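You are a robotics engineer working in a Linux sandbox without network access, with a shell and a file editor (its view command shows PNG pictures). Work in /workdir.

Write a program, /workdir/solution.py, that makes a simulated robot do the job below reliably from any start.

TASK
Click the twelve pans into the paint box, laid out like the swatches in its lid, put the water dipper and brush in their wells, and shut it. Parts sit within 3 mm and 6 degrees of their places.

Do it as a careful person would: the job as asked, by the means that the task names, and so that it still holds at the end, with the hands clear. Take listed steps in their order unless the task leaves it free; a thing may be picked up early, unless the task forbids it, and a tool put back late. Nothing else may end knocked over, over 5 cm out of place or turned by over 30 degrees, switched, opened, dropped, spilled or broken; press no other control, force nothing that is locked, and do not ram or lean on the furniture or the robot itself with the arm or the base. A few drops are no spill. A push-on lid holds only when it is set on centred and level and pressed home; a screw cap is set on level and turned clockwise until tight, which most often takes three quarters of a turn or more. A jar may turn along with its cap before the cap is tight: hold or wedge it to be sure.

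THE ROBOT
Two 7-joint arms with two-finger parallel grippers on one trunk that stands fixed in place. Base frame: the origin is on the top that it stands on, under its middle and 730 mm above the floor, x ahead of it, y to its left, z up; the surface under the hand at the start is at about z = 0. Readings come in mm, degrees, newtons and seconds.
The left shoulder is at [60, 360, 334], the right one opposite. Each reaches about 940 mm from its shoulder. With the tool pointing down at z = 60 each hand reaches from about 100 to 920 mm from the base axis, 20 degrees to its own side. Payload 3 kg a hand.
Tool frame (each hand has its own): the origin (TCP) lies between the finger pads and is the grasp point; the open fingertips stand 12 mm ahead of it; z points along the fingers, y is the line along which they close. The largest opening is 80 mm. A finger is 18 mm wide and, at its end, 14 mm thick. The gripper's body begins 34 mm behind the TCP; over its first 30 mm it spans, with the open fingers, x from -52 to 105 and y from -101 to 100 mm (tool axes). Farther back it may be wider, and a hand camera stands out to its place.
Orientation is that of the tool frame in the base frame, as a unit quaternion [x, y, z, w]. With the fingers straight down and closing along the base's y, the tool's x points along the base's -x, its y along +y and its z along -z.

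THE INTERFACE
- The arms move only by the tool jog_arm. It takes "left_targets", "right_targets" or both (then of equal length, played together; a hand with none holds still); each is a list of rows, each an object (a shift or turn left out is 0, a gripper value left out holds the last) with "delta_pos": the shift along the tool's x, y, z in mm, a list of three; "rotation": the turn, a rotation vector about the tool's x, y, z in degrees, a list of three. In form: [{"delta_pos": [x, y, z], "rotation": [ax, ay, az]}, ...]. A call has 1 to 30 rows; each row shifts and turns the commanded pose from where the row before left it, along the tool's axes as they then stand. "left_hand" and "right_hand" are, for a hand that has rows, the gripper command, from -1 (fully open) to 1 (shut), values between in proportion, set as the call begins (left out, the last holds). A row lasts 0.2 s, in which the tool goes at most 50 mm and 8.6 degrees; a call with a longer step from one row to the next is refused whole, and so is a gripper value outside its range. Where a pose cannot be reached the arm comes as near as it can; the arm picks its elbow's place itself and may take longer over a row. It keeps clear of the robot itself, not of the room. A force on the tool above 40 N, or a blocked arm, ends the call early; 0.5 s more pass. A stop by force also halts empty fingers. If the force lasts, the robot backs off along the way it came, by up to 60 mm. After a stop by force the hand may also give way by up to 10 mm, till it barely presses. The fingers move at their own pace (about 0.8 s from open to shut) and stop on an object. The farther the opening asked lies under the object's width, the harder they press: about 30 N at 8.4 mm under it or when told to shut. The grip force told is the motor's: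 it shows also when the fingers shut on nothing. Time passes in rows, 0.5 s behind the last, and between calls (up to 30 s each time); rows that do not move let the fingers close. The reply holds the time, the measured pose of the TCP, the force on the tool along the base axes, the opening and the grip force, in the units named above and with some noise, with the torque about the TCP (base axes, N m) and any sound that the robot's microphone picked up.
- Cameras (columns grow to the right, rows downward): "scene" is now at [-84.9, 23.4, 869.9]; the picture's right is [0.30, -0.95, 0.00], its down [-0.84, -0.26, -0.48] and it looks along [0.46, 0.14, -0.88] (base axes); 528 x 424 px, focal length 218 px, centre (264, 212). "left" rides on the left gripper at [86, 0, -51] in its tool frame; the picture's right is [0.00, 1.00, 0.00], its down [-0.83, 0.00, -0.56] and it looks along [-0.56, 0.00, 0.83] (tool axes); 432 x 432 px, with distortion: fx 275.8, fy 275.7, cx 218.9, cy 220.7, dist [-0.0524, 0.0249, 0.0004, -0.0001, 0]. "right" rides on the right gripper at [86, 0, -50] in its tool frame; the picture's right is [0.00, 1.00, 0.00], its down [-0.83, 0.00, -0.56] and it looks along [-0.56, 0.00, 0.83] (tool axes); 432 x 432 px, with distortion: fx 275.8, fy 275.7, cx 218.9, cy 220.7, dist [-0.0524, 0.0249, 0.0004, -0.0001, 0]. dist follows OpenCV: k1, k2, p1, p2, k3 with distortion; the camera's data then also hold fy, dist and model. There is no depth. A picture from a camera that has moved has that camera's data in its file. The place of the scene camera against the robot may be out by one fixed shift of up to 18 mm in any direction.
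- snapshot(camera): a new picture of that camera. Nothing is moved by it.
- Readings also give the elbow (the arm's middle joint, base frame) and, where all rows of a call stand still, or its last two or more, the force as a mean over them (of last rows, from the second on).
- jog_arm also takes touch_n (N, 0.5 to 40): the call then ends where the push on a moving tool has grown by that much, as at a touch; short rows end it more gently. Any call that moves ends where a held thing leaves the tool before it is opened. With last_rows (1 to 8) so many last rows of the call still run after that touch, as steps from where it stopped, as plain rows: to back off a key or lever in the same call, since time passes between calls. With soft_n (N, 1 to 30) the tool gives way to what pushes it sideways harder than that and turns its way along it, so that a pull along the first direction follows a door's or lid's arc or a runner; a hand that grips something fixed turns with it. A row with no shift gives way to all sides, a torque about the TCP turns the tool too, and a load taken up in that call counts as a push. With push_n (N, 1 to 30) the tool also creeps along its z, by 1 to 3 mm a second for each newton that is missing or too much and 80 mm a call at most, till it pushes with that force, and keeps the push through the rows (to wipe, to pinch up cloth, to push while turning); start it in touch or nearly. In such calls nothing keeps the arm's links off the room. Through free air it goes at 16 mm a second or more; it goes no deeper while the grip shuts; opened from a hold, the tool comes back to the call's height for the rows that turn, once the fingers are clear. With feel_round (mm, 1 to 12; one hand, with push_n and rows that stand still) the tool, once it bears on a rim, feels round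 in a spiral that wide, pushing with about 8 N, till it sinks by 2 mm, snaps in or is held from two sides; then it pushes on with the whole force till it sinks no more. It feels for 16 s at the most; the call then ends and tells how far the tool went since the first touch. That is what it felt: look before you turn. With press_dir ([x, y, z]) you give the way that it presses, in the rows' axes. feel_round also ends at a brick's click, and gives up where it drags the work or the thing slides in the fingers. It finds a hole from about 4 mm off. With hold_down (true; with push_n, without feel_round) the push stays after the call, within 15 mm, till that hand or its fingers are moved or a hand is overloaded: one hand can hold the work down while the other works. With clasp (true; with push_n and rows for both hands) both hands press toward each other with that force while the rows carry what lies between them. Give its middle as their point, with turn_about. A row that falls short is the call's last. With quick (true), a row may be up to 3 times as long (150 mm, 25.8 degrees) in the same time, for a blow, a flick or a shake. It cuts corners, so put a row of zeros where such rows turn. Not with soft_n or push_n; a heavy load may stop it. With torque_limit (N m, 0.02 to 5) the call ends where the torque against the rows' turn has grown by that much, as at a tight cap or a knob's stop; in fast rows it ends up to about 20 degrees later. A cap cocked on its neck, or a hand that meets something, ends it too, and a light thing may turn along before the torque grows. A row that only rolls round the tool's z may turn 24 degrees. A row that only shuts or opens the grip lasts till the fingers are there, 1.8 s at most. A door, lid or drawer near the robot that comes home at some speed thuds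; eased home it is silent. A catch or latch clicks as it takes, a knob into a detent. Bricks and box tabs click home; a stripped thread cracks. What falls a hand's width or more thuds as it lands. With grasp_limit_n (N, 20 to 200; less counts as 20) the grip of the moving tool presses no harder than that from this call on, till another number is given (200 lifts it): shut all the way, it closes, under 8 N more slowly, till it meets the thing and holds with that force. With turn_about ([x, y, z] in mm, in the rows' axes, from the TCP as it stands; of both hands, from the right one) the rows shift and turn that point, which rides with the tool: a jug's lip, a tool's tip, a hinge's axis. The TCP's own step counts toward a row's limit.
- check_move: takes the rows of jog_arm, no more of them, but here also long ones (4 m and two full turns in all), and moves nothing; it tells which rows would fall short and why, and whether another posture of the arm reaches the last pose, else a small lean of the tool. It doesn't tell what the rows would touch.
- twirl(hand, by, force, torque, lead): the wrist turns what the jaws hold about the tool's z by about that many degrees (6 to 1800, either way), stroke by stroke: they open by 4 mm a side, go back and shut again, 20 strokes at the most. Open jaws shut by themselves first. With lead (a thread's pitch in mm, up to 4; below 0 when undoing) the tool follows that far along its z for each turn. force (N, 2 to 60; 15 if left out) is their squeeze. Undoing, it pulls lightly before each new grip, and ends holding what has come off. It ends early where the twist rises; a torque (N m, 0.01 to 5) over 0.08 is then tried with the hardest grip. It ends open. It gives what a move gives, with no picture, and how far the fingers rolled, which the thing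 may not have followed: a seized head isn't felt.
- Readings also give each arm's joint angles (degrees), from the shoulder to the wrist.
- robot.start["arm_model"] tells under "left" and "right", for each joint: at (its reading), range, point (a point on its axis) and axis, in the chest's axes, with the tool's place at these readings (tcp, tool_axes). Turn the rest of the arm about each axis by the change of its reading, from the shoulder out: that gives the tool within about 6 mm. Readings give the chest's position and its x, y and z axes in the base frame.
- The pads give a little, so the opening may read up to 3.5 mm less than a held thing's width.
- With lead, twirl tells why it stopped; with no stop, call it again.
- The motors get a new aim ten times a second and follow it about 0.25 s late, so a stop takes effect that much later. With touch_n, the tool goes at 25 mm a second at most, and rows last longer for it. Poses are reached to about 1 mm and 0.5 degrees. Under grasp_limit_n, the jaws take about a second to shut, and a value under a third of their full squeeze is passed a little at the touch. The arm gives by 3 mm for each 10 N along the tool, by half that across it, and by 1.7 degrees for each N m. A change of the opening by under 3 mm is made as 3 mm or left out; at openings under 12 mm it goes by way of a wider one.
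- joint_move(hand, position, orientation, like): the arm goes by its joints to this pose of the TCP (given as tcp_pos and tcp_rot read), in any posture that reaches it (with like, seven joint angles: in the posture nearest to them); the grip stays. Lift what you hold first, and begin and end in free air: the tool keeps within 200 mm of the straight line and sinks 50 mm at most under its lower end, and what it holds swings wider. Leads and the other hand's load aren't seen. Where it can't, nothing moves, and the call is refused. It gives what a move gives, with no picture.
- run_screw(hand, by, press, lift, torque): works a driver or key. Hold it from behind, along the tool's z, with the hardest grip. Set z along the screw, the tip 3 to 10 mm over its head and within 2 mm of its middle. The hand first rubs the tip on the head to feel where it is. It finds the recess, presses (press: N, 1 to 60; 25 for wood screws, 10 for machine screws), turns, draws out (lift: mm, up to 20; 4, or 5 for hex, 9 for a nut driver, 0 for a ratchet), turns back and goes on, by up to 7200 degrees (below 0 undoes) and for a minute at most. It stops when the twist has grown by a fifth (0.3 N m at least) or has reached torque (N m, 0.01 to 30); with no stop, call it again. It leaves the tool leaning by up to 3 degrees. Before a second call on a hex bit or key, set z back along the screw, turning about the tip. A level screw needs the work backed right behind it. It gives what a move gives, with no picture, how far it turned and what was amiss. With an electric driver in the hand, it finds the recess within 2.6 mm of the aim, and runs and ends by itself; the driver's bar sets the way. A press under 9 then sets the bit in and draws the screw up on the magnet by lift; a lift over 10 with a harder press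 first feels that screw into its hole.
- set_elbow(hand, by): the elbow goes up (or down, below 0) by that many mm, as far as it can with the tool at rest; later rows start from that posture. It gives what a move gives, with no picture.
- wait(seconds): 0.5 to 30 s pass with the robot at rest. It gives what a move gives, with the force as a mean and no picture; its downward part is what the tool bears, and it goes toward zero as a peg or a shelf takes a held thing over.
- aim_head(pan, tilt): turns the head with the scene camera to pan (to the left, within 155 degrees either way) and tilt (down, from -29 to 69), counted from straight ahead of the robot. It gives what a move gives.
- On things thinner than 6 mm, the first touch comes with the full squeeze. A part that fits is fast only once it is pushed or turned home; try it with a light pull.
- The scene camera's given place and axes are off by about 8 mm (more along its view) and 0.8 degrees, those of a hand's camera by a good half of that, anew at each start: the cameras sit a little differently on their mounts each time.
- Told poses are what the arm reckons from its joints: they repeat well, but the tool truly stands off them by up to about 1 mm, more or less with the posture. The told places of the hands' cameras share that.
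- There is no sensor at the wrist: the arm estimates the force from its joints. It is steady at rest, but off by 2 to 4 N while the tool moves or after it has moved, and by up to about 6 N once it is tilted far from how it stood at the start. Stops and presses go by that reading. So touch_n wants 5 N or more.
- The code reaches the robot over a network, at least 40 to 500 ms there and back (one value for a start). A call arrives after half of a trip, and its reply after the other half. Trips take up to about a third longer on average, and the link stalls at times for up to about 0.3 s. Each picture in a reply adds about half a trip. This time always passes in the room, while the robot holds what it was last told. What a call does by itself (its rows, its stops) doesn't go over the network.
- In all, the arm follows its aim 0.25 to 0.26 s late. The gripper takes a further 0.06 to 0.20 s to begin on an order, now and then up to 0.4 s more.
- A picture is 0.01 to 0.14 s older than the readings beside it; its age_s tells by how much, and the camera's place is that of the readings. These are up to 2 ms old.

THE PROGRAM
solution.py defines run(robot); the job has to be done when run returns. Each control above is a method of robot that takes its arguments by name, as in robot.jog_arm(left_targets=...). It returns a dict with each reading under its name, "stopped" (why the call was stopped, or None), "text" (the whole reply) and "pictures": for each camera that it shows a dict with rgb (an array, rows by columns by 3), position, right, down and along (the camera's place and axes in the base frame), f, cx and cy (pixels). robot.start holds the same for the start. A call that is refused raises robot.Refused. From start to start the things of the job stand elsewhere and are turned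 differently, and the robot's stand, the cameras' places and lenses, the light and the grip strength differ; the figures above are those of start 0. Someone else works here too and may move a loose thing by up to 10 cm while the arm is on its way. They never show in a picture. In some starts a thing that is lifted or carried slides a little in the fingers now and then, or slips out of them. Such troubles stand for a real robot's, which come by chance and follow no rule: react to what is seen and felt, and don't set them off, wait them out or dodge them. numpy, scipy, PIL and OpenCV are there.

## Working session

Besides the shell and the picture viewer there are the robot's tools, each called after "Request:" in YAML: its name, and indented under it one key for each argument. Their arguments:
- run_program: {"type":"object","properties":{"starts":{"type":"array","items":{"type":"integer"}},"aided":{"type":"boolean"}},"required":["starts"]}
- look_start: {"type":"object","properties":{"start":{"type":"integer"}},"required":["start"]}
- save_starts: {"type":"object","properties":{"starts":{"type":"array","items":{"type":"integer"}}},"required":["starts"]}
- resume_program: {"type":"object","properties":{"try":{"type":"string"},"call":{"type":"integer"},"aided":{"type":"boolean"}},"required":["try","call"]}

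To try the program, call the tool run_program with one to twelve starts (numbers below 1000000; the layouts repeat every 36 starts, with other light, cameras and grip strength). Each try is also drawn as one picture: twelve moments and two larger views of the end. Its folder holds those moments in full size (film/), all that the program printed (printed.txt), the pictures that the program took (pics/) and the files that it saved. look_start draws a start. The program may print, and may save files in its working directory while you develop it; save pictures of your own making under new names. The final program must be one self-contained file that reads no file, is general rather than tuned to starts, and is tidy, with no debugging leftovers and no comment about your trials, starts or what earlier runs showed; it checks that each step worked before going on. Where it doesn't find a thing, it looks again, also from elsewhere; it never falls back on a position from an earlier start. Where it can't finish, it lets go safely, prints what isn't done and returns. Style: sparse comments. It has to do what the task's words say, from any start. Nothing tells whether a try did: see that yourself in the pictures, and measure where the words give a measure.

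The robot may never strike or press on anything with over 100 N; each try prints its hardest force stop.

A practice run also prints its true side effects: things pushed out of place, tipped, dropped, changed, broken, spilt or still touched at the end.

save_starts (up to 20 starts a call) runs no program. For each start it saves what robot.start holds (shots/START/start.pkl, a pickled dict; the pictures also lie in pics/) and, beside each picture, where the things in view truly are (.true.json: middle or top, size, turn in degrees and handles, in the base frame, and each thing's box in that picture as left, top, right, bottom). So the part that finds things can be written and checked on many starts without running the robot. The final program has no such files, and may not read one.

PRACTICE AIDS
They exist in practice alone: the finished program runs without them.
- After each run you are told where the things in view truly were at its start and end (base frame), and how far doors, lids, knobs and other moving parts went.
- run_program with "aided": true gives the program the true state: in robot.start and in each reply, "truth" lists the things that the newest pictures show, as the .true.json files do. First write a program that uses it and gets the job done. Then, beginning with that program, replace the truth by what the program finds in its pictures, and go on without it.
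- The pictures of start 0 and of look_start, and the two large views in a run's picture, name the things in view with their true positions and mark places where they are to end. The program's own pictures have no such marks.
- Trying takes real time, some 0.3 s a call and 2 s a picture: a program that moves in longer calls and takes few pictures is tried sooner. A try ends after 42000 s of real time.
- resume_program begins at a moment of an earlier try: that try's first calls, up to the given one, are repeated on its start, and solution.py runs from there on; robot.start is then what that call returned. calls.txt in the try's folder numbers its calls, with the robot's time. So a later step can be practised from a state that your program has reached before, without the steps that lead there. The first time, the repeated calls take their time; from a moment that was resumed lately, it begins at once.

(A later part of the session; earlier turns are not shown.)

```bash
cd /workdir && ls && ls dev && wc -l src/*.py && cat src/e_scene.py
```

```text
dev
pics
runs
shots
solution.py
src
start0
v
base.py
build.sh
calls.py
cam.py
collect.py
dragtest.py
ed.py
fault.py
geo.py
held.py
hook.py
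lg.py
lidgap.py
lidmap.py
lidtest.py
lint.py
nt.sh
off.py
plan_all.py
plan_all2.py
pr.sh
rep.py
seatmap.py
sheet.py
spots_eval.py
src_run020
why.py
  215 src/a_geometry.py
  307 src/b_arm.py
  282 src/c_vision.py
  246 src/d_parts.py
  319 src/e_scene.py
  583 src/f_job.py
 1952 total
# The scene

Seat = collections.namedtuple('Seat', 'shape pose')
SEATS = [Seat(shape, pose(p=(*xy, shape.half[2] - WELL_DEPTH)))
         for shape, xy in [(PAN, well) for well in WELLS] + [(DIPPER, DIPPER_WELL), (BRUSH, GROOVE)]]
SURVEYS = (((200, 230), (400, 270), (600, 270), (800, 250), (800, 10), (600, 10), (400, 10), (190, 20)),
           ((130, 110), (250, 340), (500, 340), (730, 330), (880, 160), (700, 110), (720, -70), (490, -50),
            (320, 140), (260, -70)))
MATCH = 0.36


def contents(box, filled):
    return [SEATS[k].shape.block(box @ SEATS[k].pose) for k in filled]


class Part:
    def __init__(self, shape, T=None, colours=()):
        self.shape, self.pose, self.colours = shape, T, list(colours)
        self.views, self.evidence, self.failures = [], np.inf, 0


class Scene:
    """What is known of the box and the loose parts, and the looking that keeps it true."""

    def __init__(self, robot):
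        self.arm = Arm(robot, 'left', self.obstacles)
        self.camera = Camera(robot, self.arm)
        self.board = self.box = self.swatches = None
        self.parts, self.filled, self.leads = [], set(), []
        self.surveys, self.headings = itertools.cycle(SURVEYS), itertools.count(0, 40)

    def furniture(self):
        """The table, the board, and the room kept clear for the leaflet and the rags beside it."""
        table = block((-300, -600, -50), (1300, 700, 0))
        if self.board is None:
            return [table, block((0, -150, 0), (1000, 450, 100)), block((150, -500, 0), (900, -200, 280))]
        leaflet = self.board @ pose(turn(EX, -60), (0, -BOARD_HALF[1] - 10, -BOARD_HEIGHT))
        return [table, block((*-BOARD_HALF, -BOARD_HEIGHT), (*BOARD_HALF, 0), self.board),
                block((-270, -305, -20), (310, 0, 0), leaflet), block((410, -90, 0), (600, 110, 55), self.board)]

    def box_blocks(self):
        if self.box is None:
            return []
        return [base_block(self.box)] + lid_blocks(self.box) + contents(self.box, self.filled)

    def loose_blocks(self, but=None, grow=0.0):
        return [part.shape.block(part.pose, grow) for part in self.parts if part is not but]

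    def obstacles(self, but=None):
        return np.array(self.furniture() + self.box_blocks() + self.loose_blocks(but, 1.0))

    def occluders(self, but=None):
        return np.array(list(ROBOT_FEET) + self.box_blocks() + self.loose_blocks(but))

    def out_of_the_way(self, points):
        """How far points lie outside the ring in which the left hand works with ease."""
        return np.maximum(np.abs(norm((points - self.arm.model.shoulder) * LEVEL) - 520) - 170, 0)

    def trays(self):
        """The frames of the deck and of the open lid's inside."""
        return self.box, lid_frame(self.box, LID_OPEN) @ pose(p=(0, LID_LENGTH / 2, LID_WALL - LID_DEPTH))

    def on_box(self, point):
        return any(beyond(tray, BOX_HALF, point) < 0 and apply(inv(tray), point)[2] > -3 for tray in self.trays())

    def lies_in(self, part, k):
        off = inv(self.box @ SEATS[k].pose) @ part.pose
        axis = 0 if part.shape is BRUSH else 2
        return norm(off[:3, 3]) < 1.5 and angle_between(off[:3, axis], np.eye(3)[axis]) < 6

    def supports(self, point):
        """Frames on the surfaces that a part near this point may rest on."""
        deck, lid = self.trays()
        off_board, off_deck = beyond(self.board, BOARD_HALF, point), beyond(deck, BOX_HALF, point)
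        if off_deck > 8 and self.on_box(point):
            levels = [(lid, 0), (lid, 3)]
        else:
            ground = [(self.board, -BOARD_HEIGHT)] * int(off_board > -12) + [(self.board, 0)] * int(off_board < 8)
            levels = ground * int(off_deck > -10) + [(deck, z) for z in (-4.5, -2, 0, 8)] * int(off_deck <= 8)
        return [frame @ pose(p=(*apply(inv(frame), point)[:2], z)) for frame, z in levels]

    def missing(self):
        """The shapes that have a free seat for which no likely part is known."""
        served = {k for part, (k, doubt) in self.seats_for_parts().items()
                  if (doubt < 3 or not part.colours) and part.failures < 4}
        return [shape for shape in (PAN, DIPPER, BRUSH) if set(self.free_seats(shape)) - served]

    def free_seats(self, shape):
        return [k for k, seat in enumerate(SEATS) if seat.shape is shape and k not in self.filled]

    def look(self, target, distance, toward=EZ, roll=None):
        """A list of one picture of the target, taken from about that way; empty if out of reach."""
        leans = [(0, 0)] + list(itertools.product((15, 30, 45), range(0, 360, 45)))
        framings = ((1.0, 0), (1.35, 0), (1.0, 20))
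        lean, heading, spin, farther, aside = np.array(
            [(*a, r, *b) for a, r, b in itertools.product(leans, range(0, 360, 30), framings)], float).T
        R = swing(EZ, toward) @ turn(EZ, heading) @ turn(EY, lean) @ turn(EZ, spin - heading)
        eyes = target + R[:, :, 2] * distance * farther[:, None]
        goals = pose(R @ DOWN @ turn(EX, -aside), eyes) @ inv(self.camera.mount)
        costs = lean / 3 + (farther - 1) * 20 + aside / 8
        if roll is not None:
            costs += np.abs((spin - roll + 180) % 360 - 180) / 5
        if self.arm.begin_any(goals[:, None], costs, self.arm.body(), self.obstacles(), 16.0) is None:
            note('no look', target)  #D
            return []
        return [self.camera.shoot()]

    def look_round(self, target, distance, heading=0):
        ways = turn(EZ, heading + np.arange(0, 360, 120)) @ turn(EY, 30) @ EZ
        return [view for way in ways for view in self.look(target, distance, way)]

    def survey(self):
        return [view for xy in next(self.surveys) for view in self.look(np.r_[xy, 0.0], 290)]

    def explore(self):
        views = []
        for _ in range(4):
            views += self.survey()
            box, match = find_box(views)
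            note('box', box is not None and untwist(box), match)  #D
            if match < 0.5:
                continue
            self.box, self.board = box, find_board(views)
            close = self.measure_box()
            if np.median([fit_box([view], self.box, ())[1] for view in close]) > 0.6 and self.read_lid():
                for view in views:
                    view.place(self.camera)
                self.board = find_board(views)
                note('box', untwist(self.box), 'corr', untwist(self.camera.correction), np.array([fit_box([v], self.box, ())[1] for v in close]), 'board', untwist(self.board))  #D
                return self.review(views + close)
            views, self.board, self.camera.correction = [], None, np.eye(4)
        raise Trouble('the open paint box with its swatches was not found')

    def measure_box(self):
        """Take pictures from all round the box, and fit its pose and the camera's seat to them."""
        centre, views = self.box[:3, 3], []
        for roll in (0, 120, 240):
            views += self.look(centre, 190, EZ, roll)
        for heading in (0, 120, 240):
            views += self.look(centre, 180, turn(EZ, heading) @ turn(EY, 35) @ EZ, heading - 90)
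        self.box = calibrate(self.camera, views, self.box)
        return views

    def read_lid(self):
        lid = lid_frame(self.box, LID_OPEN)
        for distance, lean in ((230, 0.5), (280, 0.0), (200, 1.0), (320, 0.5)):
            for view in self.look(apply(lid, SWATCHES.mean(0)), distance, swing(EZ, lid[:3, 2], lean) @ EZ):
                self.swatches = read_swatches(view, self.box)
                if self.swatches is not None:
                    return True
        return False

    def track_box(self, view):
        """Follow a small shift of the box; False if it was gone and had to be looked for."""
        for spans in ((4, 2.5, 2), (30, 16, 8, 4, 2.5, 2)):
            box, match = fit_box([view], self.box, spans, self.filled, 3.0)
            note('  track box', untwist(inv(self.box) @ box), match)  #D
            if match > (0.3 if norm(untwist(inv(self.box) @ box)) < 1.5 else 0.62):
                self.box = box
                return True
        self.arm.move(self.arm.lifted(self.arm.command, 130))
        if self.regain_box() or any(self.regain_box(self.survey()) for _ in SURVEYS):
            return False
        raise Trouble('the paint box was not found again')

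    def regain_box(self, views=None):
        box, match = find_box(views or self.look(self.box[:3, 3], 330), self.filled)
        note('regain box', match, box is not None and untwist(inv(self.box) @ box))  #D
        if match > 0.55:
            self.box = box
        return match > 0.55

    def box_shifts(self, lengths):
        """The shifts by which the box can be slid without meeting a thing or tipping off the board."""
        shifts = np.concatenate([length * RING[::2] for length in lengths])
        moved = placed(self.box_blocks(), pose(p=shifts + 5 * EZ))
        free = clearance(moved, np.array(self.furniture() + self.loose_blocks() + list(ROBOT_FEET))) > 2
        now, *then = (beyond(self.board, BOARD_HALF, self.box[:3, 3] + shift) for shift in (0, *shifts))
        return shifts[free & ((now > 0) | (np.array(then) < max(now, -60) + 2))]

    def check_box(self):
        for view in self.look(self.box[:3, 3], 210):
            self.track_box(view)

    def showing(self, views, point, part=None):
        """The nearest views in which a place or part is plain to see; on the box one is too few."""
        around = point + 9 * RING[::9] if part is None else apply(part.pose, 0.8 * part.shape.half * RING[::9])
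        occluders = self.occluders(part)
        seen = [view for view in views if view.shows(view.project(around), 8).all()
                and angle_between(view.eye - point, EZ) < 62
                and not hidden(view.eye, point + 6 * EZ, occluders, 1.0)]
        if len(seen) == 1 and self.on_box(point):
            return []
        return sorted(seen, key=lambda view: norm(view.eye - point))[:3]

    def search(self, views, part, point):
        """The best resting pose for a part near a point."""
        shape, occluders, supports = part.shape, self.occluders(part), self.supports(point)
        R, span, axes = shape.attitudes, np.arange(-7.5, 8, 1.5), supports[0][:3, :3]
        poses = np.concatenate([support @ pose(R, shape.depth(R)[:, None] * EZ) for support in supports])
        sigmas = (9, 9, 1.0, 3, 3, 20) if shape is BRUSH else (9, 9, 1.0, 12, 12, 20)
        fit = search_part(views, shape, poses, grid(span, span, [0]) @ axes.T, sigmas, occluders, axes)
        R, centre = fit.pose[:3, :3], fit.pose[:3, 3]
        if shape is BRUSH:
            side = unit(np.cross(EZ, R[:, 0]))
            R = np.c_[R[:, 0], side, np.cross(R[:, 0], side)]
            blue = sample(blueness(views[0]), views[0].project(apply(pose(R, centre), HANDLE))).mean()
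            fit = Fit(pose(R, centre), fit.evidence, fit.match * (blue > 0.5))
        upward = max(np.r_[R.T, -R.T], key=lambda axis: dot(axis, axes[:, 2]))
        if fit.match < 0.1 or angle_between(upward, axes[:, 2]) > 10:
            return fit
        R, sight = swing(upward, axes[:, 2]) @ R, centre - views[0].eye
        rise = min((dot(support[:3, 3] - centre, axes[:, 2]) + shape.depth(axes.T @ R) for support in supports),
                   key=abs)
        flat = fit_part(views, shape, pose(R, centre + sight * rise / dot(sight, axes[:, 2])),
                        (3, 3, 0.4, 0.1, 0.1, 5), occluders, axes)
        return fit if shape is BRUSH and fit.evidence > 1.25 * flat.evidence + 10 else flat

    def borne_out(self, part, T, views):
        fit = fit_part(views, part.shape, T, (0.3, 0.3, 0.3, 1, 1, 1), self.occluders(part), reaches=(1.5, 1, 1))
        return fit.match > MATCH - 0.06

    def place(self, part, views, point, least=25):
        """Fit a part to new views, and to its earlier ones if it has lain still; False if it is not there."""
        fit = self.search(views + part.views, part, point)
        moved = part.views and not all(self.borne_out(part, fit.pose, some) for some in (views, part.views))
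        if moved:
            fit = self.search(views, part, point)
        if fit.match > 0.28 or part.pose is not None: note('  place', part.shape.name, fit.pose[:3, 3], 'tilt %.0f ev %.0f m %.2f' % (angle_between(fit.pose[:3, 2], EZ), *fit[1:]), len(views), len(part.views))  #D
        if fit.match < MATCH or fit.evidence < least * len(views):
            return False
        if moved:
            part.views, part.colours = [], []
        part.pose, part.evidence, part.views = fit.pose, fit.evidence, (views + part.views)[:3]
        if part.shape is PAN:
            part.colours += [colour_costs(view, part.pose, self.swatches) for view in views
                             if angle_between(view.eye - part.pose[:3, 3], part.pose[:3, 2]) < 68]
        return True

    def discover(self, views, point, shapes, wary=True):
        """List a new part near a point; wells and swatches look much like pans, so they ask for more."""
        seen = self.showing(views, point)
        if not seen or any(distance_to(point, b[None]) < 5 for b in self.loose_blocks()):
            return
        least = 45 if wary and self.on_box(point) else 25
        for part in map(Part, shapes):
            if self.free_seats(part.shape) and self.place(part, seen, point, least):
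                others = np.array(self.loose_blocks() + contents(self.box, self.filled) + list(ROBOT_FEET))
                if clearance(part.shape.block(part.pose)[None, None], others)[0] > -3.5:
                    return self.parts.append(part)

    def review(self, views, sought=None):
        """Bring the list of loose parts up to date; one view tells only of the sought part that it is gone."""
        if not views:
            return
        for part in list(self.parts):
            seen = self.showing(views, part.pose[:3, 3], part)
            if seen and not self.place(part, seen, part.pose[:3, 3]) and (part is sought or len(seen) > 1):
                self.parts.remove(part)
                self.leads.append(part.pose[:3, 3])
        fixed = list(ROBOT_FEET) + self.box_blocks()
        if BRUSH in self.missing():
            for point in find_handle(views, 13.0, fixed):
                self.discover(views, point, [BRUSH])
        for _, xy in find_spots(views, fixed):
            self.discover(views, np.r_[xy, 13.0], [PAN, DIPPER])

    def search_tray(self, tray, wary=True):
        """Look for a part that has come to lie on the deck or in the lid."""
        views = self.look_round(tray[:3, 3], 190, next(self.headings))
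        if BRUSH in self.missing():
            for point in find_handle(views, tray[2, 3] + 9, ()):
                self.discover(views, point, [BRUSH])
        finds = []
        for shape in set(self.missing()) - {BRUSH}:
            for point in apply(tray, grid(np.linspace(-98, 98, 14), np.linspace(-68, 68, 10), [9])):
                seen = self.showing(views, point)
                if seen:
                    finds.append((self.search(seen, Part(shape), point), shape))
        note('tray', *['%s %.0f %.2f;' % (f.pose[:3, 3].round(), f.evidence, f.match) for f, _ in sorted(finds, key=lambda find: -find[0].evidence)[:5]])  #D
        for fit, shape in sorted(finds, key=lambda find: -find[0].evidence):
            if shape in self.missing() and fit.match > MATCH and fit.evidence > 50:
                self.discover(views, fit.pose[:3, 3], [shape], wary)

    def strike_off(self, k):
        self.filled.remove(k)
        self.leads.append((self.box @ SEATS[k].pose)[:3, 3])

    def follow_leads(self):
        """Look for missing parts round the places where they were last."""
        leads, self.leads = self.leads, []
        for near in reversed(leads):
            if self.missing():
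                self.review(self.look(near, 240))
            if self.missing():
                self.review(self.look_round(near, 240))
            for tray in sorted(self.trays(), key=lambda tray: beyond(tray, BOX_HALF, near)):
                if self.missing() and beyond(tray, BOX_HALF, near) < 60:
                    self.search_tray(tray)

    def search_everywhere(self, wary):
        self.check_box()
        for _ in SURVEYS:
            if self.missing():
                self.review(self.survey())
        for tray in self.trays():
            if self.missing():
                self.search_tray(tray, wary)

    def seats_for_parts(self):
        """Match the loose parts to the free seats, the pans by colour: {part: (seat, doubt)}."""
        matches = {part: (self.free_seats(part.shape)[0], 0.0) for part in self.parts
                   if part.shape is not PAN and self.free_seats(part.shape)}
        pans, seats = [part for part in self.parts if part.shape is PAN], self.free_seats(PAN)
        if pans and seats:
            costs = np.array([np.mean(pan.colours or [np.full(len(WELLS), 3.0)], axis=0) for pan in pans])
            for i, j in zip(*linear_sum_assignment(costs[:, seats])):
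                matches[pans[i]] = seats[j], costs[i, seats[j]] - costs[i].min() if pans[i].colours else np.inf
        return matches
```

```bash
cd /workdir && cat src/f_job.py
```

```text
# Grasps

HOVER = 40.0
MOST_ATTEMPTS = 70
DETOUR, OTHER_ARM = 12.0, 7.0
GRIP_HEIGHT = {PAN: 12.0, DIPPER: 11.0, BRUSH: 9.7}
PLAY = {PAN: 1.0, DIPPER: 1.8, BRUSH: 2.8}
SET_DOWN_LEANS = np.arange(-21.0, 46.0, 6.0)
NUDGES = ((0, 0), (0, 0), (0.7, 0), (-0.7, 0), (0, 0.7), (0, -0.7), (1.4, 0), (-1.4, 0))


def seating_grasps(shape):
    """Tool poses in the part's frame from which it can go straight into its seat, with their costs."""
    spin, along = grid(np.arange(0, 360, 15 if shape is DIPPER else 180),
                       (-14, 2, -30) if shape is BRUSH else (0,)).T
    grasps = pose(turn(EZ, spin) @ DOWN, along[:, None] * EX + GRIP_HEIGHT[shape] * EZ)
    return grasps, np.abs(along - along[0]) / 8


def bite(shape, grasps, across):
    """How much of the pads, from 0 to 1, has two opposite faces of a box-shaped part between them."""
    pads = grid(np.arange(-7.5, 8, 3), [0], np.arange(-1, 11, 2.2))
    points = grasps[:, None, :3, 3] + pads @ np.swapaxes(grasps[:, :3, :3], 1, 2)
    closing, outside = grasps[:, None, :3, 1], 0
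    for face in np.array([-1, 1]) * dot(np.abs(across), shape.half):
        met = points + closing * ((face - points @ across) / (closing @ across))[..., None]
        outside = np.maximum(outside, (np.abs(met) - shape.half).max(-1))
    return np.maximum(1 - outside / 5, 0).mean(1)


def undercut(grasps, up):
    """How far both pads reach below a part's middle."""
    x, y, z, origin = (up @ grasps[:, :3]).T
    return 7.5 * np.abs(x) - 6 * np.abs(y) - TIP * z - origin


def fetching_grasps(shape, T):
    """Grasps that only serve to bring a part into the open and set it upright, with their costs."""
    skews, backs, lifts = (0, -12, 12, -24, 24, -39, 39), (7, 11), (0, 2.5, 5)
    if shape is PAN:
        frames = [(frame, side * along, cost + 3 * abs(side)) for side in (0, -1, 1)
                  for frame, along, cost in ((np.eye(3), 6, 0), (turn(EZ, 90), 11, 1.5), (turn(EX, 90), 10, 3))]
    elif shape is DIPPER:
        frames, skews = [(turn(EZ, spin), 0, 0) for spin in range(0, 180, 15)], (0,)
    else:
        frames = [(np.eye(3), along, abs(along + 14) / 10) for along in (-14, 10, -35, -52, 38)]
        skews, backs, lifts = skews + (-55, 55), (7,), np.arange(0, 8, 0.8)
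    flip, pitch, roll, skew, back, lift = grid(
        (0, 180), np.arange(0, 360, 7.5), (0, -12, 12, -24, 24), skews, backs, lifts).T
    up, set_down_ups = T[2, :3], turn(EY, -SET_DOWN_LEANS) @ -EZ
    skewed, turned = turn(up, skew), turn(EZ, flip) @ turn(EY, pitch) @ turn(EX, roll)
    grasps, costs = [], []
    for frame, along, cost in frames:
        R = skewed @ frame @ turned
        tools = backed(pose(R, along * np.cross(frame[:, 1], up) + lift[:, None] * up), back[:, None])
        lean = angle_between(R[:, :, 2], -up)
        reach = TIP + 2 - undercut(tools, up) if shape is BRUSH else back - lift * (R[:, :, 2] @ up)
        tilt_left = angle_between(R[:, None, 2], set_down_ups).min(1)
        total = (cost + lean / 15 + np.abs(roll) / 4 + np.abs(skew) / 5 + (reach - 7) / 3
                 + tilt_left / 6 + 8 * (tilt_left > 40) + (shape is BRUSH) * np.abs(skew) * lean / 150)
        good = (lean < 55) & (reach >= 7) & (reach < TIP)
        firmness = bite(shape, tools[good], frame[:, 1]) if shape is PAN else 1.0
        grasps.append(tools[good])
        costs.append(total[good] + 25 * np.maximum(0.55 - firmness, 0))
    return np.concatenate(grasps), np.concatenate(costs)


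def width_across(shape, grasps):
    across = np.abs(grasps[..., :3, 1])
    if shape is DIPPER:
        return 2 * (shape.half[0] * norm(across[..., :2]) + shape.half[2] * across[..., 2])
    if shape is BRUSH:
        return (12.5 + 18 * across[..., 0]) / norm(across[..., 1:])
    return 2 * across @ shape.half


def grasp_options(part):
    """Grasps in the part's frame, finger openings, costs, and whether each serves for seating."""
    seating, cheap = seating_grasps(part.shape)
    fetching, dear = fetching_grasps(part.shape, part.pose)
    grasps, costs = np.concatenate([seating, fetching]), np.r_[cheap, dear + DETOUR]
    direct = np.arange(len(grasps)) < len(seating)
    if part.failures > 1:
        costs = costs + np.random.default_rng(part.failures).uniform(0, 12, len(costs)) + DETOUR * direct
    width = width_across(part.shape, grasps)
    openings = np.ceil(np.r_[width + 14, width + 6])
    return np.r_[grasps, grasps], openings, np.r_[costs, costs + 6], np.r_[direct, direct]


def lid_sweep(along, flip, tilt, aside):
    """Tool poses in the box's frame that take the lid's edge between the open fingers and lead it down."""
    poses = []
    for angle in np.linspace(LID_OPEN + 4, 12, 15):
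        lowering = np.clip((110 - angle) / 50, 0, 1)
        corner = apply(lid_frame(np.eye(4), angle), (along, LID_LENGTH, -LID_DEPTH * (1 - lowering)))
        R = turn(EX, np.interp(angle, (12, LID_OPEN), (tilt, -tilt))) @ DOWN
        pad = (0, LID_CAGE / 2 * (1 - 2 * lowering), -2)
        poses.append(pose(R @ turn(EY, aside) @ turn(EZ, flip), corner - R @ pad))
    return np.array([backed(poses[0], 45)] + poses + [backed(poses[-1], 45)])


def lid_sweeps():
    ways = grid((-45, 45, -75, 75), (0, 180), (30, 20), (0, -15, 15, -30, 30))
    return np.array([lid_sweep(*way) for way in ways]), np.abs(ways) @ (0.1, 0, -0.3, 0.1)


def ways_into(seat):
    """Tool paths in the box's frame that end at a part in its seat, with their costs."""
    grasps, costs = seating_grasps(seat.shape)
    return seat.pose @ np.stack([backed(grasps, HOVER), grasps], 1), costs


class Hand:
    """Takes loose parts up and sets them down."""

    def __init__(self, scene, arm):
        self.scene, self.arm = scene, arm
        self.part = self.held = None

    def hold(self, part, held):
        self.part, self.held = part, held
        self.arm.load = part.shape.block(held)

    def let_go(self, wider):
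        self.arm.load = self.part = None
        self.arm.grip(min(self.arm.opening + wider, 80))

    def approaches(self, part, grasps, openings, costs):
        sizes, size_of = np.unique(openings, return_inverse=True)
        bodies = np.array([hand_blocks(size) for size in sizes])[size_of]
        goals = part.pose @ grasps
        return np.stack([backed(goals, HOVER), goals], 1), costs, bodies, self.scene.obstacles(part), 1.0

    def effort(self, part):
        """How awkward the best grasp of a part is for this hand."""
        return self.arm.effort(*self.approaches(part, *grasp_options(part)[:3]))

    def last_look(self, part):
        """The part's pose as the camera has it from just above the grasp."""
        scene = self.scene
        if self.arm is not scene.arm:
            return part.pose
        view = scene.camera.shoot()
        fit = fit_part([view] + part.views[:2], part.shape, part.pose, (1, 1, 0.5, 0.3, 0.3, 2),
                       scene.occluders(part))
        note('  hover', untwist(inv(part.pose) @ fit.pose), fit.match, fit.pose[:3, 3])  #D
        if not scene.borne_out(part, fit.pose, [view]) and part.failures < 2:
            raise Trouble(f'the {part.shape.name} does not lie as it did')
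        return fit.pose

    def reach_down(self, goal):
        arm = self.arm
        for _ in range(2):
            if arm.move(goal, step=5, touch_n=8) or norm(arm.tool[:3, 3] - goal[:3, 3]) < 2:
                return
        arm.move(backed(arm.command, HOVER))
        raise Trouble('the fingers met something on their way down')

    def pick(self, part):
        """Take a part up; True if the grasp serves for seating it."""
        arm, shape = self.arm, part.shape
        grasps, openings, costs, direct = grasp_options(part)
        k = arm.begin_any(*self.approaches(part, grasps, openings, costs))
        if k is None:
            raise Trouble(f'no way to take hold of a {shape.name}')
        note('grasp', arm.side, 'direct' if direct[k] else 'FETCH', untwist(grasps[k]), 'cost', costs[k], 'lean', angle_between((part.pose @ grasps[k])[:3, 2], -EZ), arm.joints)  #D
        arm.grip(openings[k])
        lying = self.last_look(part)
        goal = lying @ grasps[k]
        arm.move(backed(goal, 24))
        goal = shifted(goal, np.clip(arm.command[:3, 3] - arm.tool[:3, 3], -1, 1) * 0.5)
        self.reach_down(goal)
        arm.grip(0)
        width = width_across(shape, grasps[k])
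        note('  gripped', arm.opening, width, arm.tool[:3, 3] - goal[:3, 3])  #D
        if arm.opening < 4.5:
            arm.grip(openings[k])
            arm.move(backed(arm.command, HOVER))
            raise Trouble(f'the fingers missed a {shape.name}')
        held = inv(arm.tool) @ lying
        if shape is DIPPER:
            held = pose(swing(-EZ, held[:3, 2]) @ DOWN, held[:3, 3])
        if shape is BRUSH and not direct[k]:
            held = pose(swing(held[:3, 0], held[:3, 0] * (1, 0, 1))) @ held
        self.scene.parts.remove(part)
        self.hold(part, pose(held[:3, :3], held[:3, 3] * (1, 0, 1)))
        arm.move(shifted(backed(arm.command, 4), 4 * EZ), backed(arm.command, HOVER), step=12)
        return direct[k] and abs(arm.opening + 0.8 - width) < 2.5

    def set_down(self):
        """Put the held part, as upright as the grasp allows, on a free place within easy reach."""
        arm, scene, shape = self.arm, self.scene, self.part.shape
        spots = apply(scene.board, grid(np.arange(-330, 331, 30), np.arange(-75, 136, 30), [0]))
        spots = spots[spots[:, 0] > 220]
        tall = np.array(scene.box_blocks() + list(ROBOT_FEET))
        room = np.minimum(distance_to(spots, np.array(scene.loose_blocks() + list(tall))).min(1),
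                          distance_to(spots + 40 * EZ, tall).min(1) - 40)
        awkward = (np.maximum(norm(shape.half) + 50 - room, 0) / 2 + norm(spots - arm.tool[:3, 3]) / 100
                   + scene.out_of_the_way(spots) / 5)
        spot, yaw, lean = grid(np.argsort(awkward)[:12], np.arange(0, 360, 30), SET_DOWN_LEANS).T
        spot = spot.astype(int)
        R = turn(EZ, yaw) @ DOWN @ turn(EY, lean) @ self.held[:3, :3]
        rests = pose(R, spots[spot] + shape.depth(R)[:, None] * EZ)
        goals = rests @ inv(self.held)
        costs = awkward[spot] + angle_between(R[:, :, 2], EZ) / 3
        paths = np.stack([shifted(goals, HOVER * EZ), shifted(goals, 3 * EZ)], 1)
        k = arm.begin_any(paths, costs, arm.body(min(arm.opening + 14, 80)), scene.obstacles(), 2.0)
        if k is None:
            raise Trouble(f'no place to set a {shape.name} down')
        note('set down', rests[k][:3, 3], 'lean', lean[k], 'tilt', angle_between(R[k, :, 2], EZ))  #D
        arm.move(shifted(goals[k], 12 * EZ), step=15)
        arm.touch(-EZ, 13, step=2)
        scene.parts.append(Part(shape, rests[k], self.part.colours))
        self.let_go(14)
        arm.move(shifted(backed(arm.command, HOVER), 5 * EZ), step=15)

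    def drag(self, part):
        """Bear on a part with shut fingertips and draw it toward more room; False if there is no way."""
        arm, scene, shape, centre = self.arm, self.scene, part.shape, part.pose[:3, 3]
        obstacles, shifts = scene.obstacles(part), 32 * RING[::3]
        walls = np.array([b for b in np.r_[obstacles, ROBOT_FEET] if corners(b)[:, 2].max() > centre[2]])
        now, soon, then = (clearance(placed([shape.block(part.pose)], pose(p=share * shifts)), walls, 60.0)
                           for share in (0, 0.3, 1))
        gain = then - now + (scene.out_of_the_way(centre) - scene.out_of_the_way(centre + shifts)) / 2
        ways = np.flatnonzero((gain > 8) & (np.minimum(soon, then) > np.minimum(now - 0.5, 2)))
        if len(ways) == 0:
            return False
        way, yaw, lean = grid(ways, np.arange(0, 360, 20), (0, -20, 20, -40, 40, -55)).T
        way, R = way.astype(int), turn(EZ, yaw) @ DOWN @ turn(EY, lean)
        edge = TIP * R[:, :, 2] - 9 * np.sign(lean)[:, None] * R[:, :, 0]
        goals = pose(R, centre + shape.depth(part.pose[:3, :3]) * EZ - edge)
        paths = np.stack([backed(goals, HOVER), goals, shifted(goals, shifts[way])], 1)
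        arm.grip(0)
        k = arm.begin_any(paths, np.abs(lean) / 10 - gain[way] / 2, arm.body(), obstacles, 1.0)
        if k is None:
            return False
        note('DRAG', shape.name, centre, shifts[way[k]], 'lean', lean[k], 'gain', gain[way[k]])  #D
        arm.move(backed(shifted(goals[k], 4 * EZ), 6), shifted(goals[k], 4 * EZ), step=12)
        arm.touch(-EZ, 12, step=1.5)
        bearing = shifted(arm.command, -2 * EZ)
        arm.move(bearing, shifted(bearing, shifts[way[k]]), step=4)
        note('  dragged', arm.tool[:3, 3] - goals[k, :3, 3], arm.force)  #D
        arm.move(shifted(arm.command, 7 * EZ), backed(shifted(arm.command, 7 * EZ), HOVER), step=12)
        arm.grip(80)
        return True

    def recover(self):
        """Free the hand after a step that failed."""
        arm = self.arm
        if arm.load is not None:
            with contextlib.suppress(Dropped):
                arm.move(shifted(arm.command, 20 * EZ), step=10)
                self.set_down()
        if self.part:
            self.scene.leads.append(np.r_[arm.tool[:2, 3], 13.0])
            self.part = None
        arm.move(shifted(arm.command, 15 * EZ))
        arm.grip(80)

    def withdraw(self):
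        arm = self.arm
        if arm.load is not None:
            arm.load = None
            arm.touch(-EZ, arm.tool[2, 3], step=4)
            self.let_go(10)
        arm.move(shifted(backed(arm.command, 40), EZ * max(120 - arm.command[2, 3], 0)))


# The job

class Job:
    def __init__(self, robot):
        self.scene = scene = Scene(robot)
        self.arm, self.camera = scene.arm, scene.camera
        self.hand, self.helper = Hand(scene, scene.arm), Hand(scene, Arm(robot, 'right', scene.obstacles))
        self.slides, self.attempts, self.shut = collections.Counter(), 0, False

    def check_hold(self, view):
        """See how far the held part has slid down in the fingers; False if it is not to be relied on."""
        part, held, tool = self.hand.part, self.hand.held, view.tool
        fits = [fit_part([view], HELD_PAN if part.shape is PAN else part.shape, tool @ shifted(held, slide * EZ),
                         (0.15, 0.6, 1.5, 0.3, 0.8, 1), axes=tool[:3, :3], reaches=(1.6, 1, 1))
                for slide in (0, 1.5, 3)]
        fit = max(fits, key=lambda fit: fit.evidence + 8 * (fit is fits[0]))
        slide = (inv(tool) @ fit.pose - held)[:3, 3]
        note('  held', untwist(pose(DOWN) @ held), 'slide', slide, rotvec((inv(tool) @ fit.pose @ inv(held))[:3, :3]), np.array([f.evidence for f in fits]))  #D
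        if fit.evidence < (15 if abs(slide[2]) < 1 else 35) or not -1.5 < slide[2] < 4:
            return False
        self.hand.hold(part, shifted(held, slide * (0, 0.5, 1)))
        return True

    def carry_over(self, seat, held):
        """Bring the held part over its seat; tell the seat's pose in the box as it will be entered."""
        arm, scene = self.arm, self.scene
        homes = seat.pose @ pose(turn(EZ, [0] if seat.shape is BRUSH else [0, 180]))
        goals = scene.box @ homes @ inv(held)
        paths = np.stack([shifted(goals, 20 * scene.box[:3, 2]), goals], 1)
        costs = np.abs((inv(scene.box) @ goals @ self.camera.mount)[:, 0, 3]) / 60
        k = arm.begin_any(paths, costs, arm.body(), np.array(scene.furniture()), 1.0)
        if k is None:
            raise Trouble(f'no way to carry a {seat.shape.name} to its well')
        return homes[k]

    def insert(self, k):
        """Lower the held part into its seat, looking and feeling for the way in."""
        arm, scene, seat, shape = self.arm, self.scene, SEATS[k], SEATS[k].shape
        home = self.carry_over(seat, self.hand.held)
        arm.sounds = ''
        for nudge in NUDGES:
            view = self.camera.shoot()
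            if not scene.track_box(view):
                home = self.carry_over(seat, self.hand.held)
                continue
            if not self.check_hold(view) and self.slides[k] < 3:
                self.slides[k] += 1
                raise Trouble(f'the {shape.name} has slid in the fingers')
            up = scene.box[:3, 2]
            goal = scene.box @ shifted(home, (*nudge, 0)) @ inv(self.hand.held)
            above = shifted(goal, up * (WELL_DEPTH + 2))
            height = max(dot(arm.command[:3, 3] - above[:3, 3], up), 3)
            arm.move(shifted(above, up * height), above, step=6)
            arm.settle(above, 0.25)
            note('  above', (arm.tool[:3, 3] - above[:3, 3]) @ scene.box[:3, :3], rotvec(above[:3, :3].T @ arm.tool[:3, :3]))  #D
            for _ in range(2):
                arm.touch(-up, dot(arm.tool[:3, 3] - goal[:3, 3], up) + 1.0)
                left = dot(arm.tool[:3, 3] - goal[:3, 3], up)
                note('  touch', (arm.tool[:3, 3] - goal[:3, 3]) @ scene.box[:3, :3], arm.force)  #D
                if left < WELL_DEPTH - 1.7 * (shape is not BRUSH):
                    return
            note('  BLOCKED', nudge)  #D
            arm.move(shifted(arm.command, 6 * up), step=6)
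        raise Trouble(f'a {shape.name} would not go into its well')

    def press_on(self, point, sound, limit):
        """Press on a point of the box with shut fingertips; tell how high above it they were stopped."""
        arm, box = self.arm, self.scene.box
        up = box[:3, 2]
        goal = pose(swing(arm.command[:3, 2], -up) @ arm.command[:3, :3], apply(box, point) + TIP * up)
        arm.move(shifted(goal, 10 * up), step=15)
        arm.grip(0)
        arm.move(shifted(goal, 5 * up))
        for _ in range(2):
            arm.touch(-up, dot(arm.tool[:3, 3] - goal[:3, 3], up) + 4, step=1.5)
            height = dot(arm.tool[:3, 3] - goal[:3, 3], up)
            if height < 2.5:
                break
        note('  top', height, arm.sounds)  #D
        if -3 < height < 3.5:
            arm.press(-up, sound, limit)
        arm.move(shifted(goal, 30 * up), step=15)
        return height

    def is_seated(self, k, view):
        scene, (shape, home) = self.scene, SEATS[k]
        others = contents(scene.box, scene.filled - {k})
        deck = block((*-BOX_HALF, -BOX_HEIGHT), (*BOX_HALF, -1), scene.box)
        fit = fit_part([view], shape, scene.box @ home, (1, 0.5, 1, 2, 2, 2), others + [deck], scene.box[:3, :3])
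        off = untwist(inv(scene.box @ home) @ fit.pose)
        note('  seated', k, off, np.array(fit[1:]))  #D
        return fit.match > 0.25 and fit.evidence > 25 and norm(off[:3]) < PLAY[shape] and norm(off[3:]) < 5

    def examine(self, part):
        """Take a close look at a part, from a new side after each failure."""
        scene, place = self.scene, part.pose[:3, 3]
        distance = 180 if part.shape is BRUSH else 145
        facing = part.pose[:3, 2] * LEVEL * 0.7 + EZ
        if part.failures:
            facing = facing + 0.4 * turn(EZ, 130 * part.failures) @ EX
        views = [] if scene.on_box(place) else scene.look(place, distance, facing)
        if not scene.showing(views, place, part):
            views += scene.look_round(place, distance, next(scene.headings))
        scene.review(views, part)

    def stow(self, part):
        """One attempt at bringing a part nearer to its seat."""
        scene = self.scene
        self.examine(part)
        if part not in scene.parts:
            return
        k, doubt = scene.seats_for_parts().get(part, (None, np.inf))
        note('STOW', part.shape.name, k, doubt, part.pose[:3, 3], len(part.colours), 't', self.arm.reading['t'])  #D
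        if part.colours and doubt > 0.5 * (1 + part.failures * (PAN not in scene.missing())):
            if not scene.on_box(part.pose[:3, 3]):
                raise Trouble('the colour of a pan is in doubt')
            doubt = np.inf
        if k is not None:
            self.bring_box_to_hand(*ways_into(SEATS[k]))
        if np.isfinite(doubt) and scene.lies_in(part, k):
            self.carry_over(SEATS[k], inv(seating_grasps(part.shape)[0][0]))
            scene.parts.remove(part)
            self.secure(k)
        elif self.needs_helper(part):
            self.fetch(part)
        elif self.hand.pick(part) and np.isfinite(doubt):
            self.insert(k)
            self.secure(k)
        else:
            self.hand.set_down()
        if part.shape is PAN and not scene.free_seats(PAN):
            self.bring_box_to_hand(*lid_sweeps())

    def needs_helper(self, part):
        """Whether the right hand is much better placed for a part; room is made for a stubborn one."""
        effort = self.hand.effort(part)
        if effort < DETOUR + OTHER_ARM:
            return False
        if part.failures + np.isinf(effort) > 1 and self.make_room(part):
            raise Trouble(f'a {part.shape.name} had to be freed first')
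        if part.failures % 2 and np.isfinite(effort):
            return False
        return max(self.helper.effort(part), DETOUR + 3) + OTHER_ARM < effort

    def fetch(self, part):
        """Have the right hand bring a part within the left one's reach."""
        self.arm.park()
        try:
            self.helper.pick(part)
            self.helper.set_down()
        finally:
            self.helper.recover()
            self.helper.arm.park()

    def make_room(self, part):
        """Take a close neighbour away, drag the part, or slide the box; False if none of it would help."""
        scene, place = self.scene, part.pose[:3, 3]
        for other, bounds in zip(scene.parts, scene.loose_blocks()):
            if other is not part and distance_to(place, bounds[None]) < 45 and self.hand.effort(other) < 2 * DETOUR:
                self.hand.pick(other)
                self.hand.set_down()
                return True
        if part.failures % 3 and self.hand.drag(part):
            return True
        blocks, shifts = np.array(scene.box_blocks()), scene.box_shifts([36])
        if len(shifts) == 0 or distance_to(place + 60 * EZ, blocks).min() > 130:
            return False
        self.draw_box(shifts[distance_to(place + 40 * EZ - shifts, blocks).min(1).argmax()])
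        return True

    def bring_box_to_hand(self, paths, costs):
        """Slide the box, if need be, to where one of the tool paths in its frame can be followed."""
        scene = self.scene

        def effort(shift, margin):
            return self.arm.effort(shifted(scene.box, shift) @ paths, costs + norm(shift) / 10,
                                   hand_blocks(LID_CAGE), np.array(scene.furniture()), margin)

        for _ in range(3):
            if np.isfinite(effort(np.zeros(3), 4.0)):
                return
            shifts = scene.box_shifts([40, 70, 100, 130])
            efforts = [max(effort(share * shift, 6.0) for share in (0.9, 1)) for shift in shifts]
            if np.isinf(efforts).all():
                return
            self.draw_box(shifts[np.argmin(efforts)])

    def draw_box(self, shift):
        """Slide the box by one of its pans, and click that home again."""
        arm, scene = self.arm, self.scene
        holds = [(k, way) for k in scene.filled if SEATS[k].shape is PAN for way in ways_into(SEATS[k])[0]]
        if not holds:
            return
        paths = np.array([[*scene.box @ way, shifted(scene.box @ way[1], shift)] for _, way in holds])
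        costs = [norm(WELLS[k] - (0, 40)) / 10 for k, _ in holds]
        i = arm.begin_any(paths, costs, arm.body(), np.array(scene.furniture()), 1.0)
        if i is None or not scene.track_box(self.camera.shoot()):
            return
        k, (_, grasp) = holds[i]
        goal = scene.box @ grasp
        note('DRAW BOX', shift, k)  #D
        arm.grip(36)
        arm.sounds = ''
        arm.move(backed(goal, 12), step=15)
        arm.settle(backed(goal, 12), 0.5)
        self.hand.reach_down(goal)
        arm.grip(0)
        arm.move(shifted(arm.command, 0.7 * EZ), shifted(arm.command, shift + 0.7 * EZ), step=4.5)
        scene.box = arm.tool @ inv(grasp)
        self.secure(k, presses=3 if 'pop' in arm.sounds else 1)

    def secure(self, k, presses=3):
        """Let go of a part in its seat, click it home if it is a pan, and see that it sits."""
        arm, scene, (shape, home) = self.arm, self.scene, SEATS[k]
        self.hand.let_go(5)
        arm.move(shifted(arm.command, scene.box[:3, 2] * (16 if shape is PAN else 45)), step=10)
        for _ in range(presses if shape is PAN else 0):
            if self.press_on(home[:3, 3] + shape.half[2] * EZ, 'snap', 34) > 3.5 or 'snap' in arm.sounds:
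                break
        arm.grip(80)
        view = self.camera.shoot()
        scene.filled.add(k)
        scene.track_box(view)
        if not self.is_seated(k, view) and 'snap' not in arm.sounds:
            scene.strike_off(k)

    def next_part(self):
        """Strays on the box come first, then the pans, the nearest of them first."""
        scene, origin = self.scene, self.arm.tool[:3, 3]

        def turn_of(part):
            place = part.pose[:3, 3]
            stray = scene.on_box(place) and part.failures < 2
            rank = norm(place - origin) if part.shape is PAN else -part.evidence
            return not stray, (PAN, DIPPER, BRUSH).index(part.shape), part.failures, rank

        return min((part for part in scene.seats_for_parts() if part.failures < 6), default=None, key=turn_of)

    def fill(self):
        scene, fruitless = self.scene, 0
        while self.attempts < MOST_ATTEMPTS:
            scene.follow_leads()
            part = self.next_part()
            if scene.missing() and fruitless < (1 if part and part.shape is PAN else 3):
                scene.search_everywhere(wary=fruitless == 0)
                fruitless += bool(scene.missing()) or fruitless > 0
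                part = self.next_part()
            if part is None:
                return
            self.attempts += 1
            try:
                self.stow(part)
            except Trouble as trouble:
                print(f'Trying again: {trouble}.')
                part.failures += 1
                self.hand.recover()
                scene.check_box()

    def inspect(self):
        """Look the filled box over, and strike off what does not sit in its seat."""
        scene = self.scene
        doubtful = set(scene.filled)
        for lean in (0, 20, -20):
            for view in scene.look(scene.box[:3, 3], 200, scene.box[:3, :3] @ turn(EX, lean) @ EZ):
                scene.track_box(view)
                doubtful = {k for k in doubtful if not self.is_seated(k, view)}
            if not doubtful:
                break
        for k in doubtful:
            scene.strike_off(k)
        return not doubtful

    def shut_lid(self):
        arm, scene = self.arm, self.scene
        sweeps, costs = lid_sweeps()
        for attempt in range(3):
            if attempt == 0 or scene.regain_box():
                self.bring_box_to_hand(sweeps, costs)
            arm.grip(LID_CAGE)
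            k = arm.begin_any(scene.box @ sweeps, costs, arm.body(), np.array(scene.furniture()), 2.0)
            if k is None:
                raise Trouble('the lid is out of reach')
            note('lid', k, costs[k], arm.joints)  #D
            arm.sounds = ''
            arm.move(*scene.box @ sweeps[k, 1:], step=11)
            height = self.press_on(np.array([0, 14 - BOX_HALF[1], LID_DEPTH]), 'click', 32)
            self.shut = height < 4 and 'click' in arm.sounds
            if self.shut:
                return
            arm.grip(80)
        raise Trouble('the lid did not click shut')

    def work(self):
        self.helper.arm.park()
        self.scene.explore()
        for _ in range(3):
            self.fill()
            if self.inspect():
                break
        if len(self.scene.filled) == len(SEATS):
            self.shut_lid()

    def undone(self):
        counts = ((shape.name, len(self.scene.free_seats(shape))) for shape in (PAN, DIPPER, BRUSH))
        return [f'{n} {name} not in place' for name, n in counts if n] + ['lid not shut'] * (not self.shut)


def run(robot):
    job = Job(robot)
    for step in (job.work, job.helper.withdraw, job.hand.withdraw):
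        try:
            step()
        except (Trouble, robot.Refused) as trouble:
            print(f'Stopped: {trouble}.')
    print('Not done: ' + ', '.join(job.undone()) + '.' if job.undone() else 'The paint box is filled and shut.')
```

```bash
cd /workdir && cat dev/ed.py && cat dev/spots_eval.py && cat dev/build.sh
```

```text
def sub(f,a,b,n=1):
    f=[x for x in __import__('glob').glob('/workdir/src/%s_*.py'%f)][0] if len(f)==1 else f
    s=open(f).read(); assert s.count(a)>=1,(f,a); open(f,'w').write(s.replace(a,b) if n==0 else s.replace(a,b,n))
def between(f,a,b,new):
    f=[x for x in __import__('glob').glob('/workdir/src/%s_*.py'%f)][0] if len(f)==1 else f
    s=open(f).read(); i=s.index(a); j=s.index(b,i) if b else len(s); open(f,'w').write(s[:i]+new+s[j:])
import sys; sys.path.insert(0,'/workdir/dev')
from plan_all import *
import os
for d in sorted(glob.glob('/workdir/runs/%s*'%sys.argv[1])):
    if not os.path.exists(d+'/log.pkl'): continue
    run=d.split('/')[-1]; g=open_run(run); s=int(run.split('start')[1]); sc=truth_scene(s%36)
    hi=int(re.match(r'\[(\d+)\]',[l for l in g.notes if 'corr' in l][0])[1])
    fixed=list(ROBOT_FEET)+[base_block(g.box)]+lid_blocks(g.box)
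    V=[g.view(i) for i in g.snaps if i<hi]
    S=find_spots(V,fixed); out=[]
    for p in sc.parts:
        if p.shape is BRUSH: continue
        sco,xy=min(S,key=lambda x:norm(x[1]-p.pose[:2,3])); out.append((round(float(sco),2) if norm(xy-p.pose[:2,3])<14 else 0,int(norm(xy-p.pose[:2,3])),p.name[:5]))
    print(s,len(S),sorted(out)[:4],'max off',max(o[1] for o in out))
#!/bin/bash
cd /workdir
python3 - "$1" <<'P'
import sys,glob,re
s='\n\n\n'.join(open(f).read().strip('\n') for f in sorted(glob.glob('src/*.py')))+'\n'
if sys.argv[1]=='final': s=''.join(l for l in s.splitlines(True) if not l.rstrip().endswith('#D'))
else: s+=open('dev/hook.py').read()
if sys.argv[1] not in('dev','final'): s+=open('dev/%s.py'%sys.argv[1]).read()
open('solution.py','w').write(s); compile(s,'solution.py','exec'); print(len(s.splitlines()),'lines')
P
```

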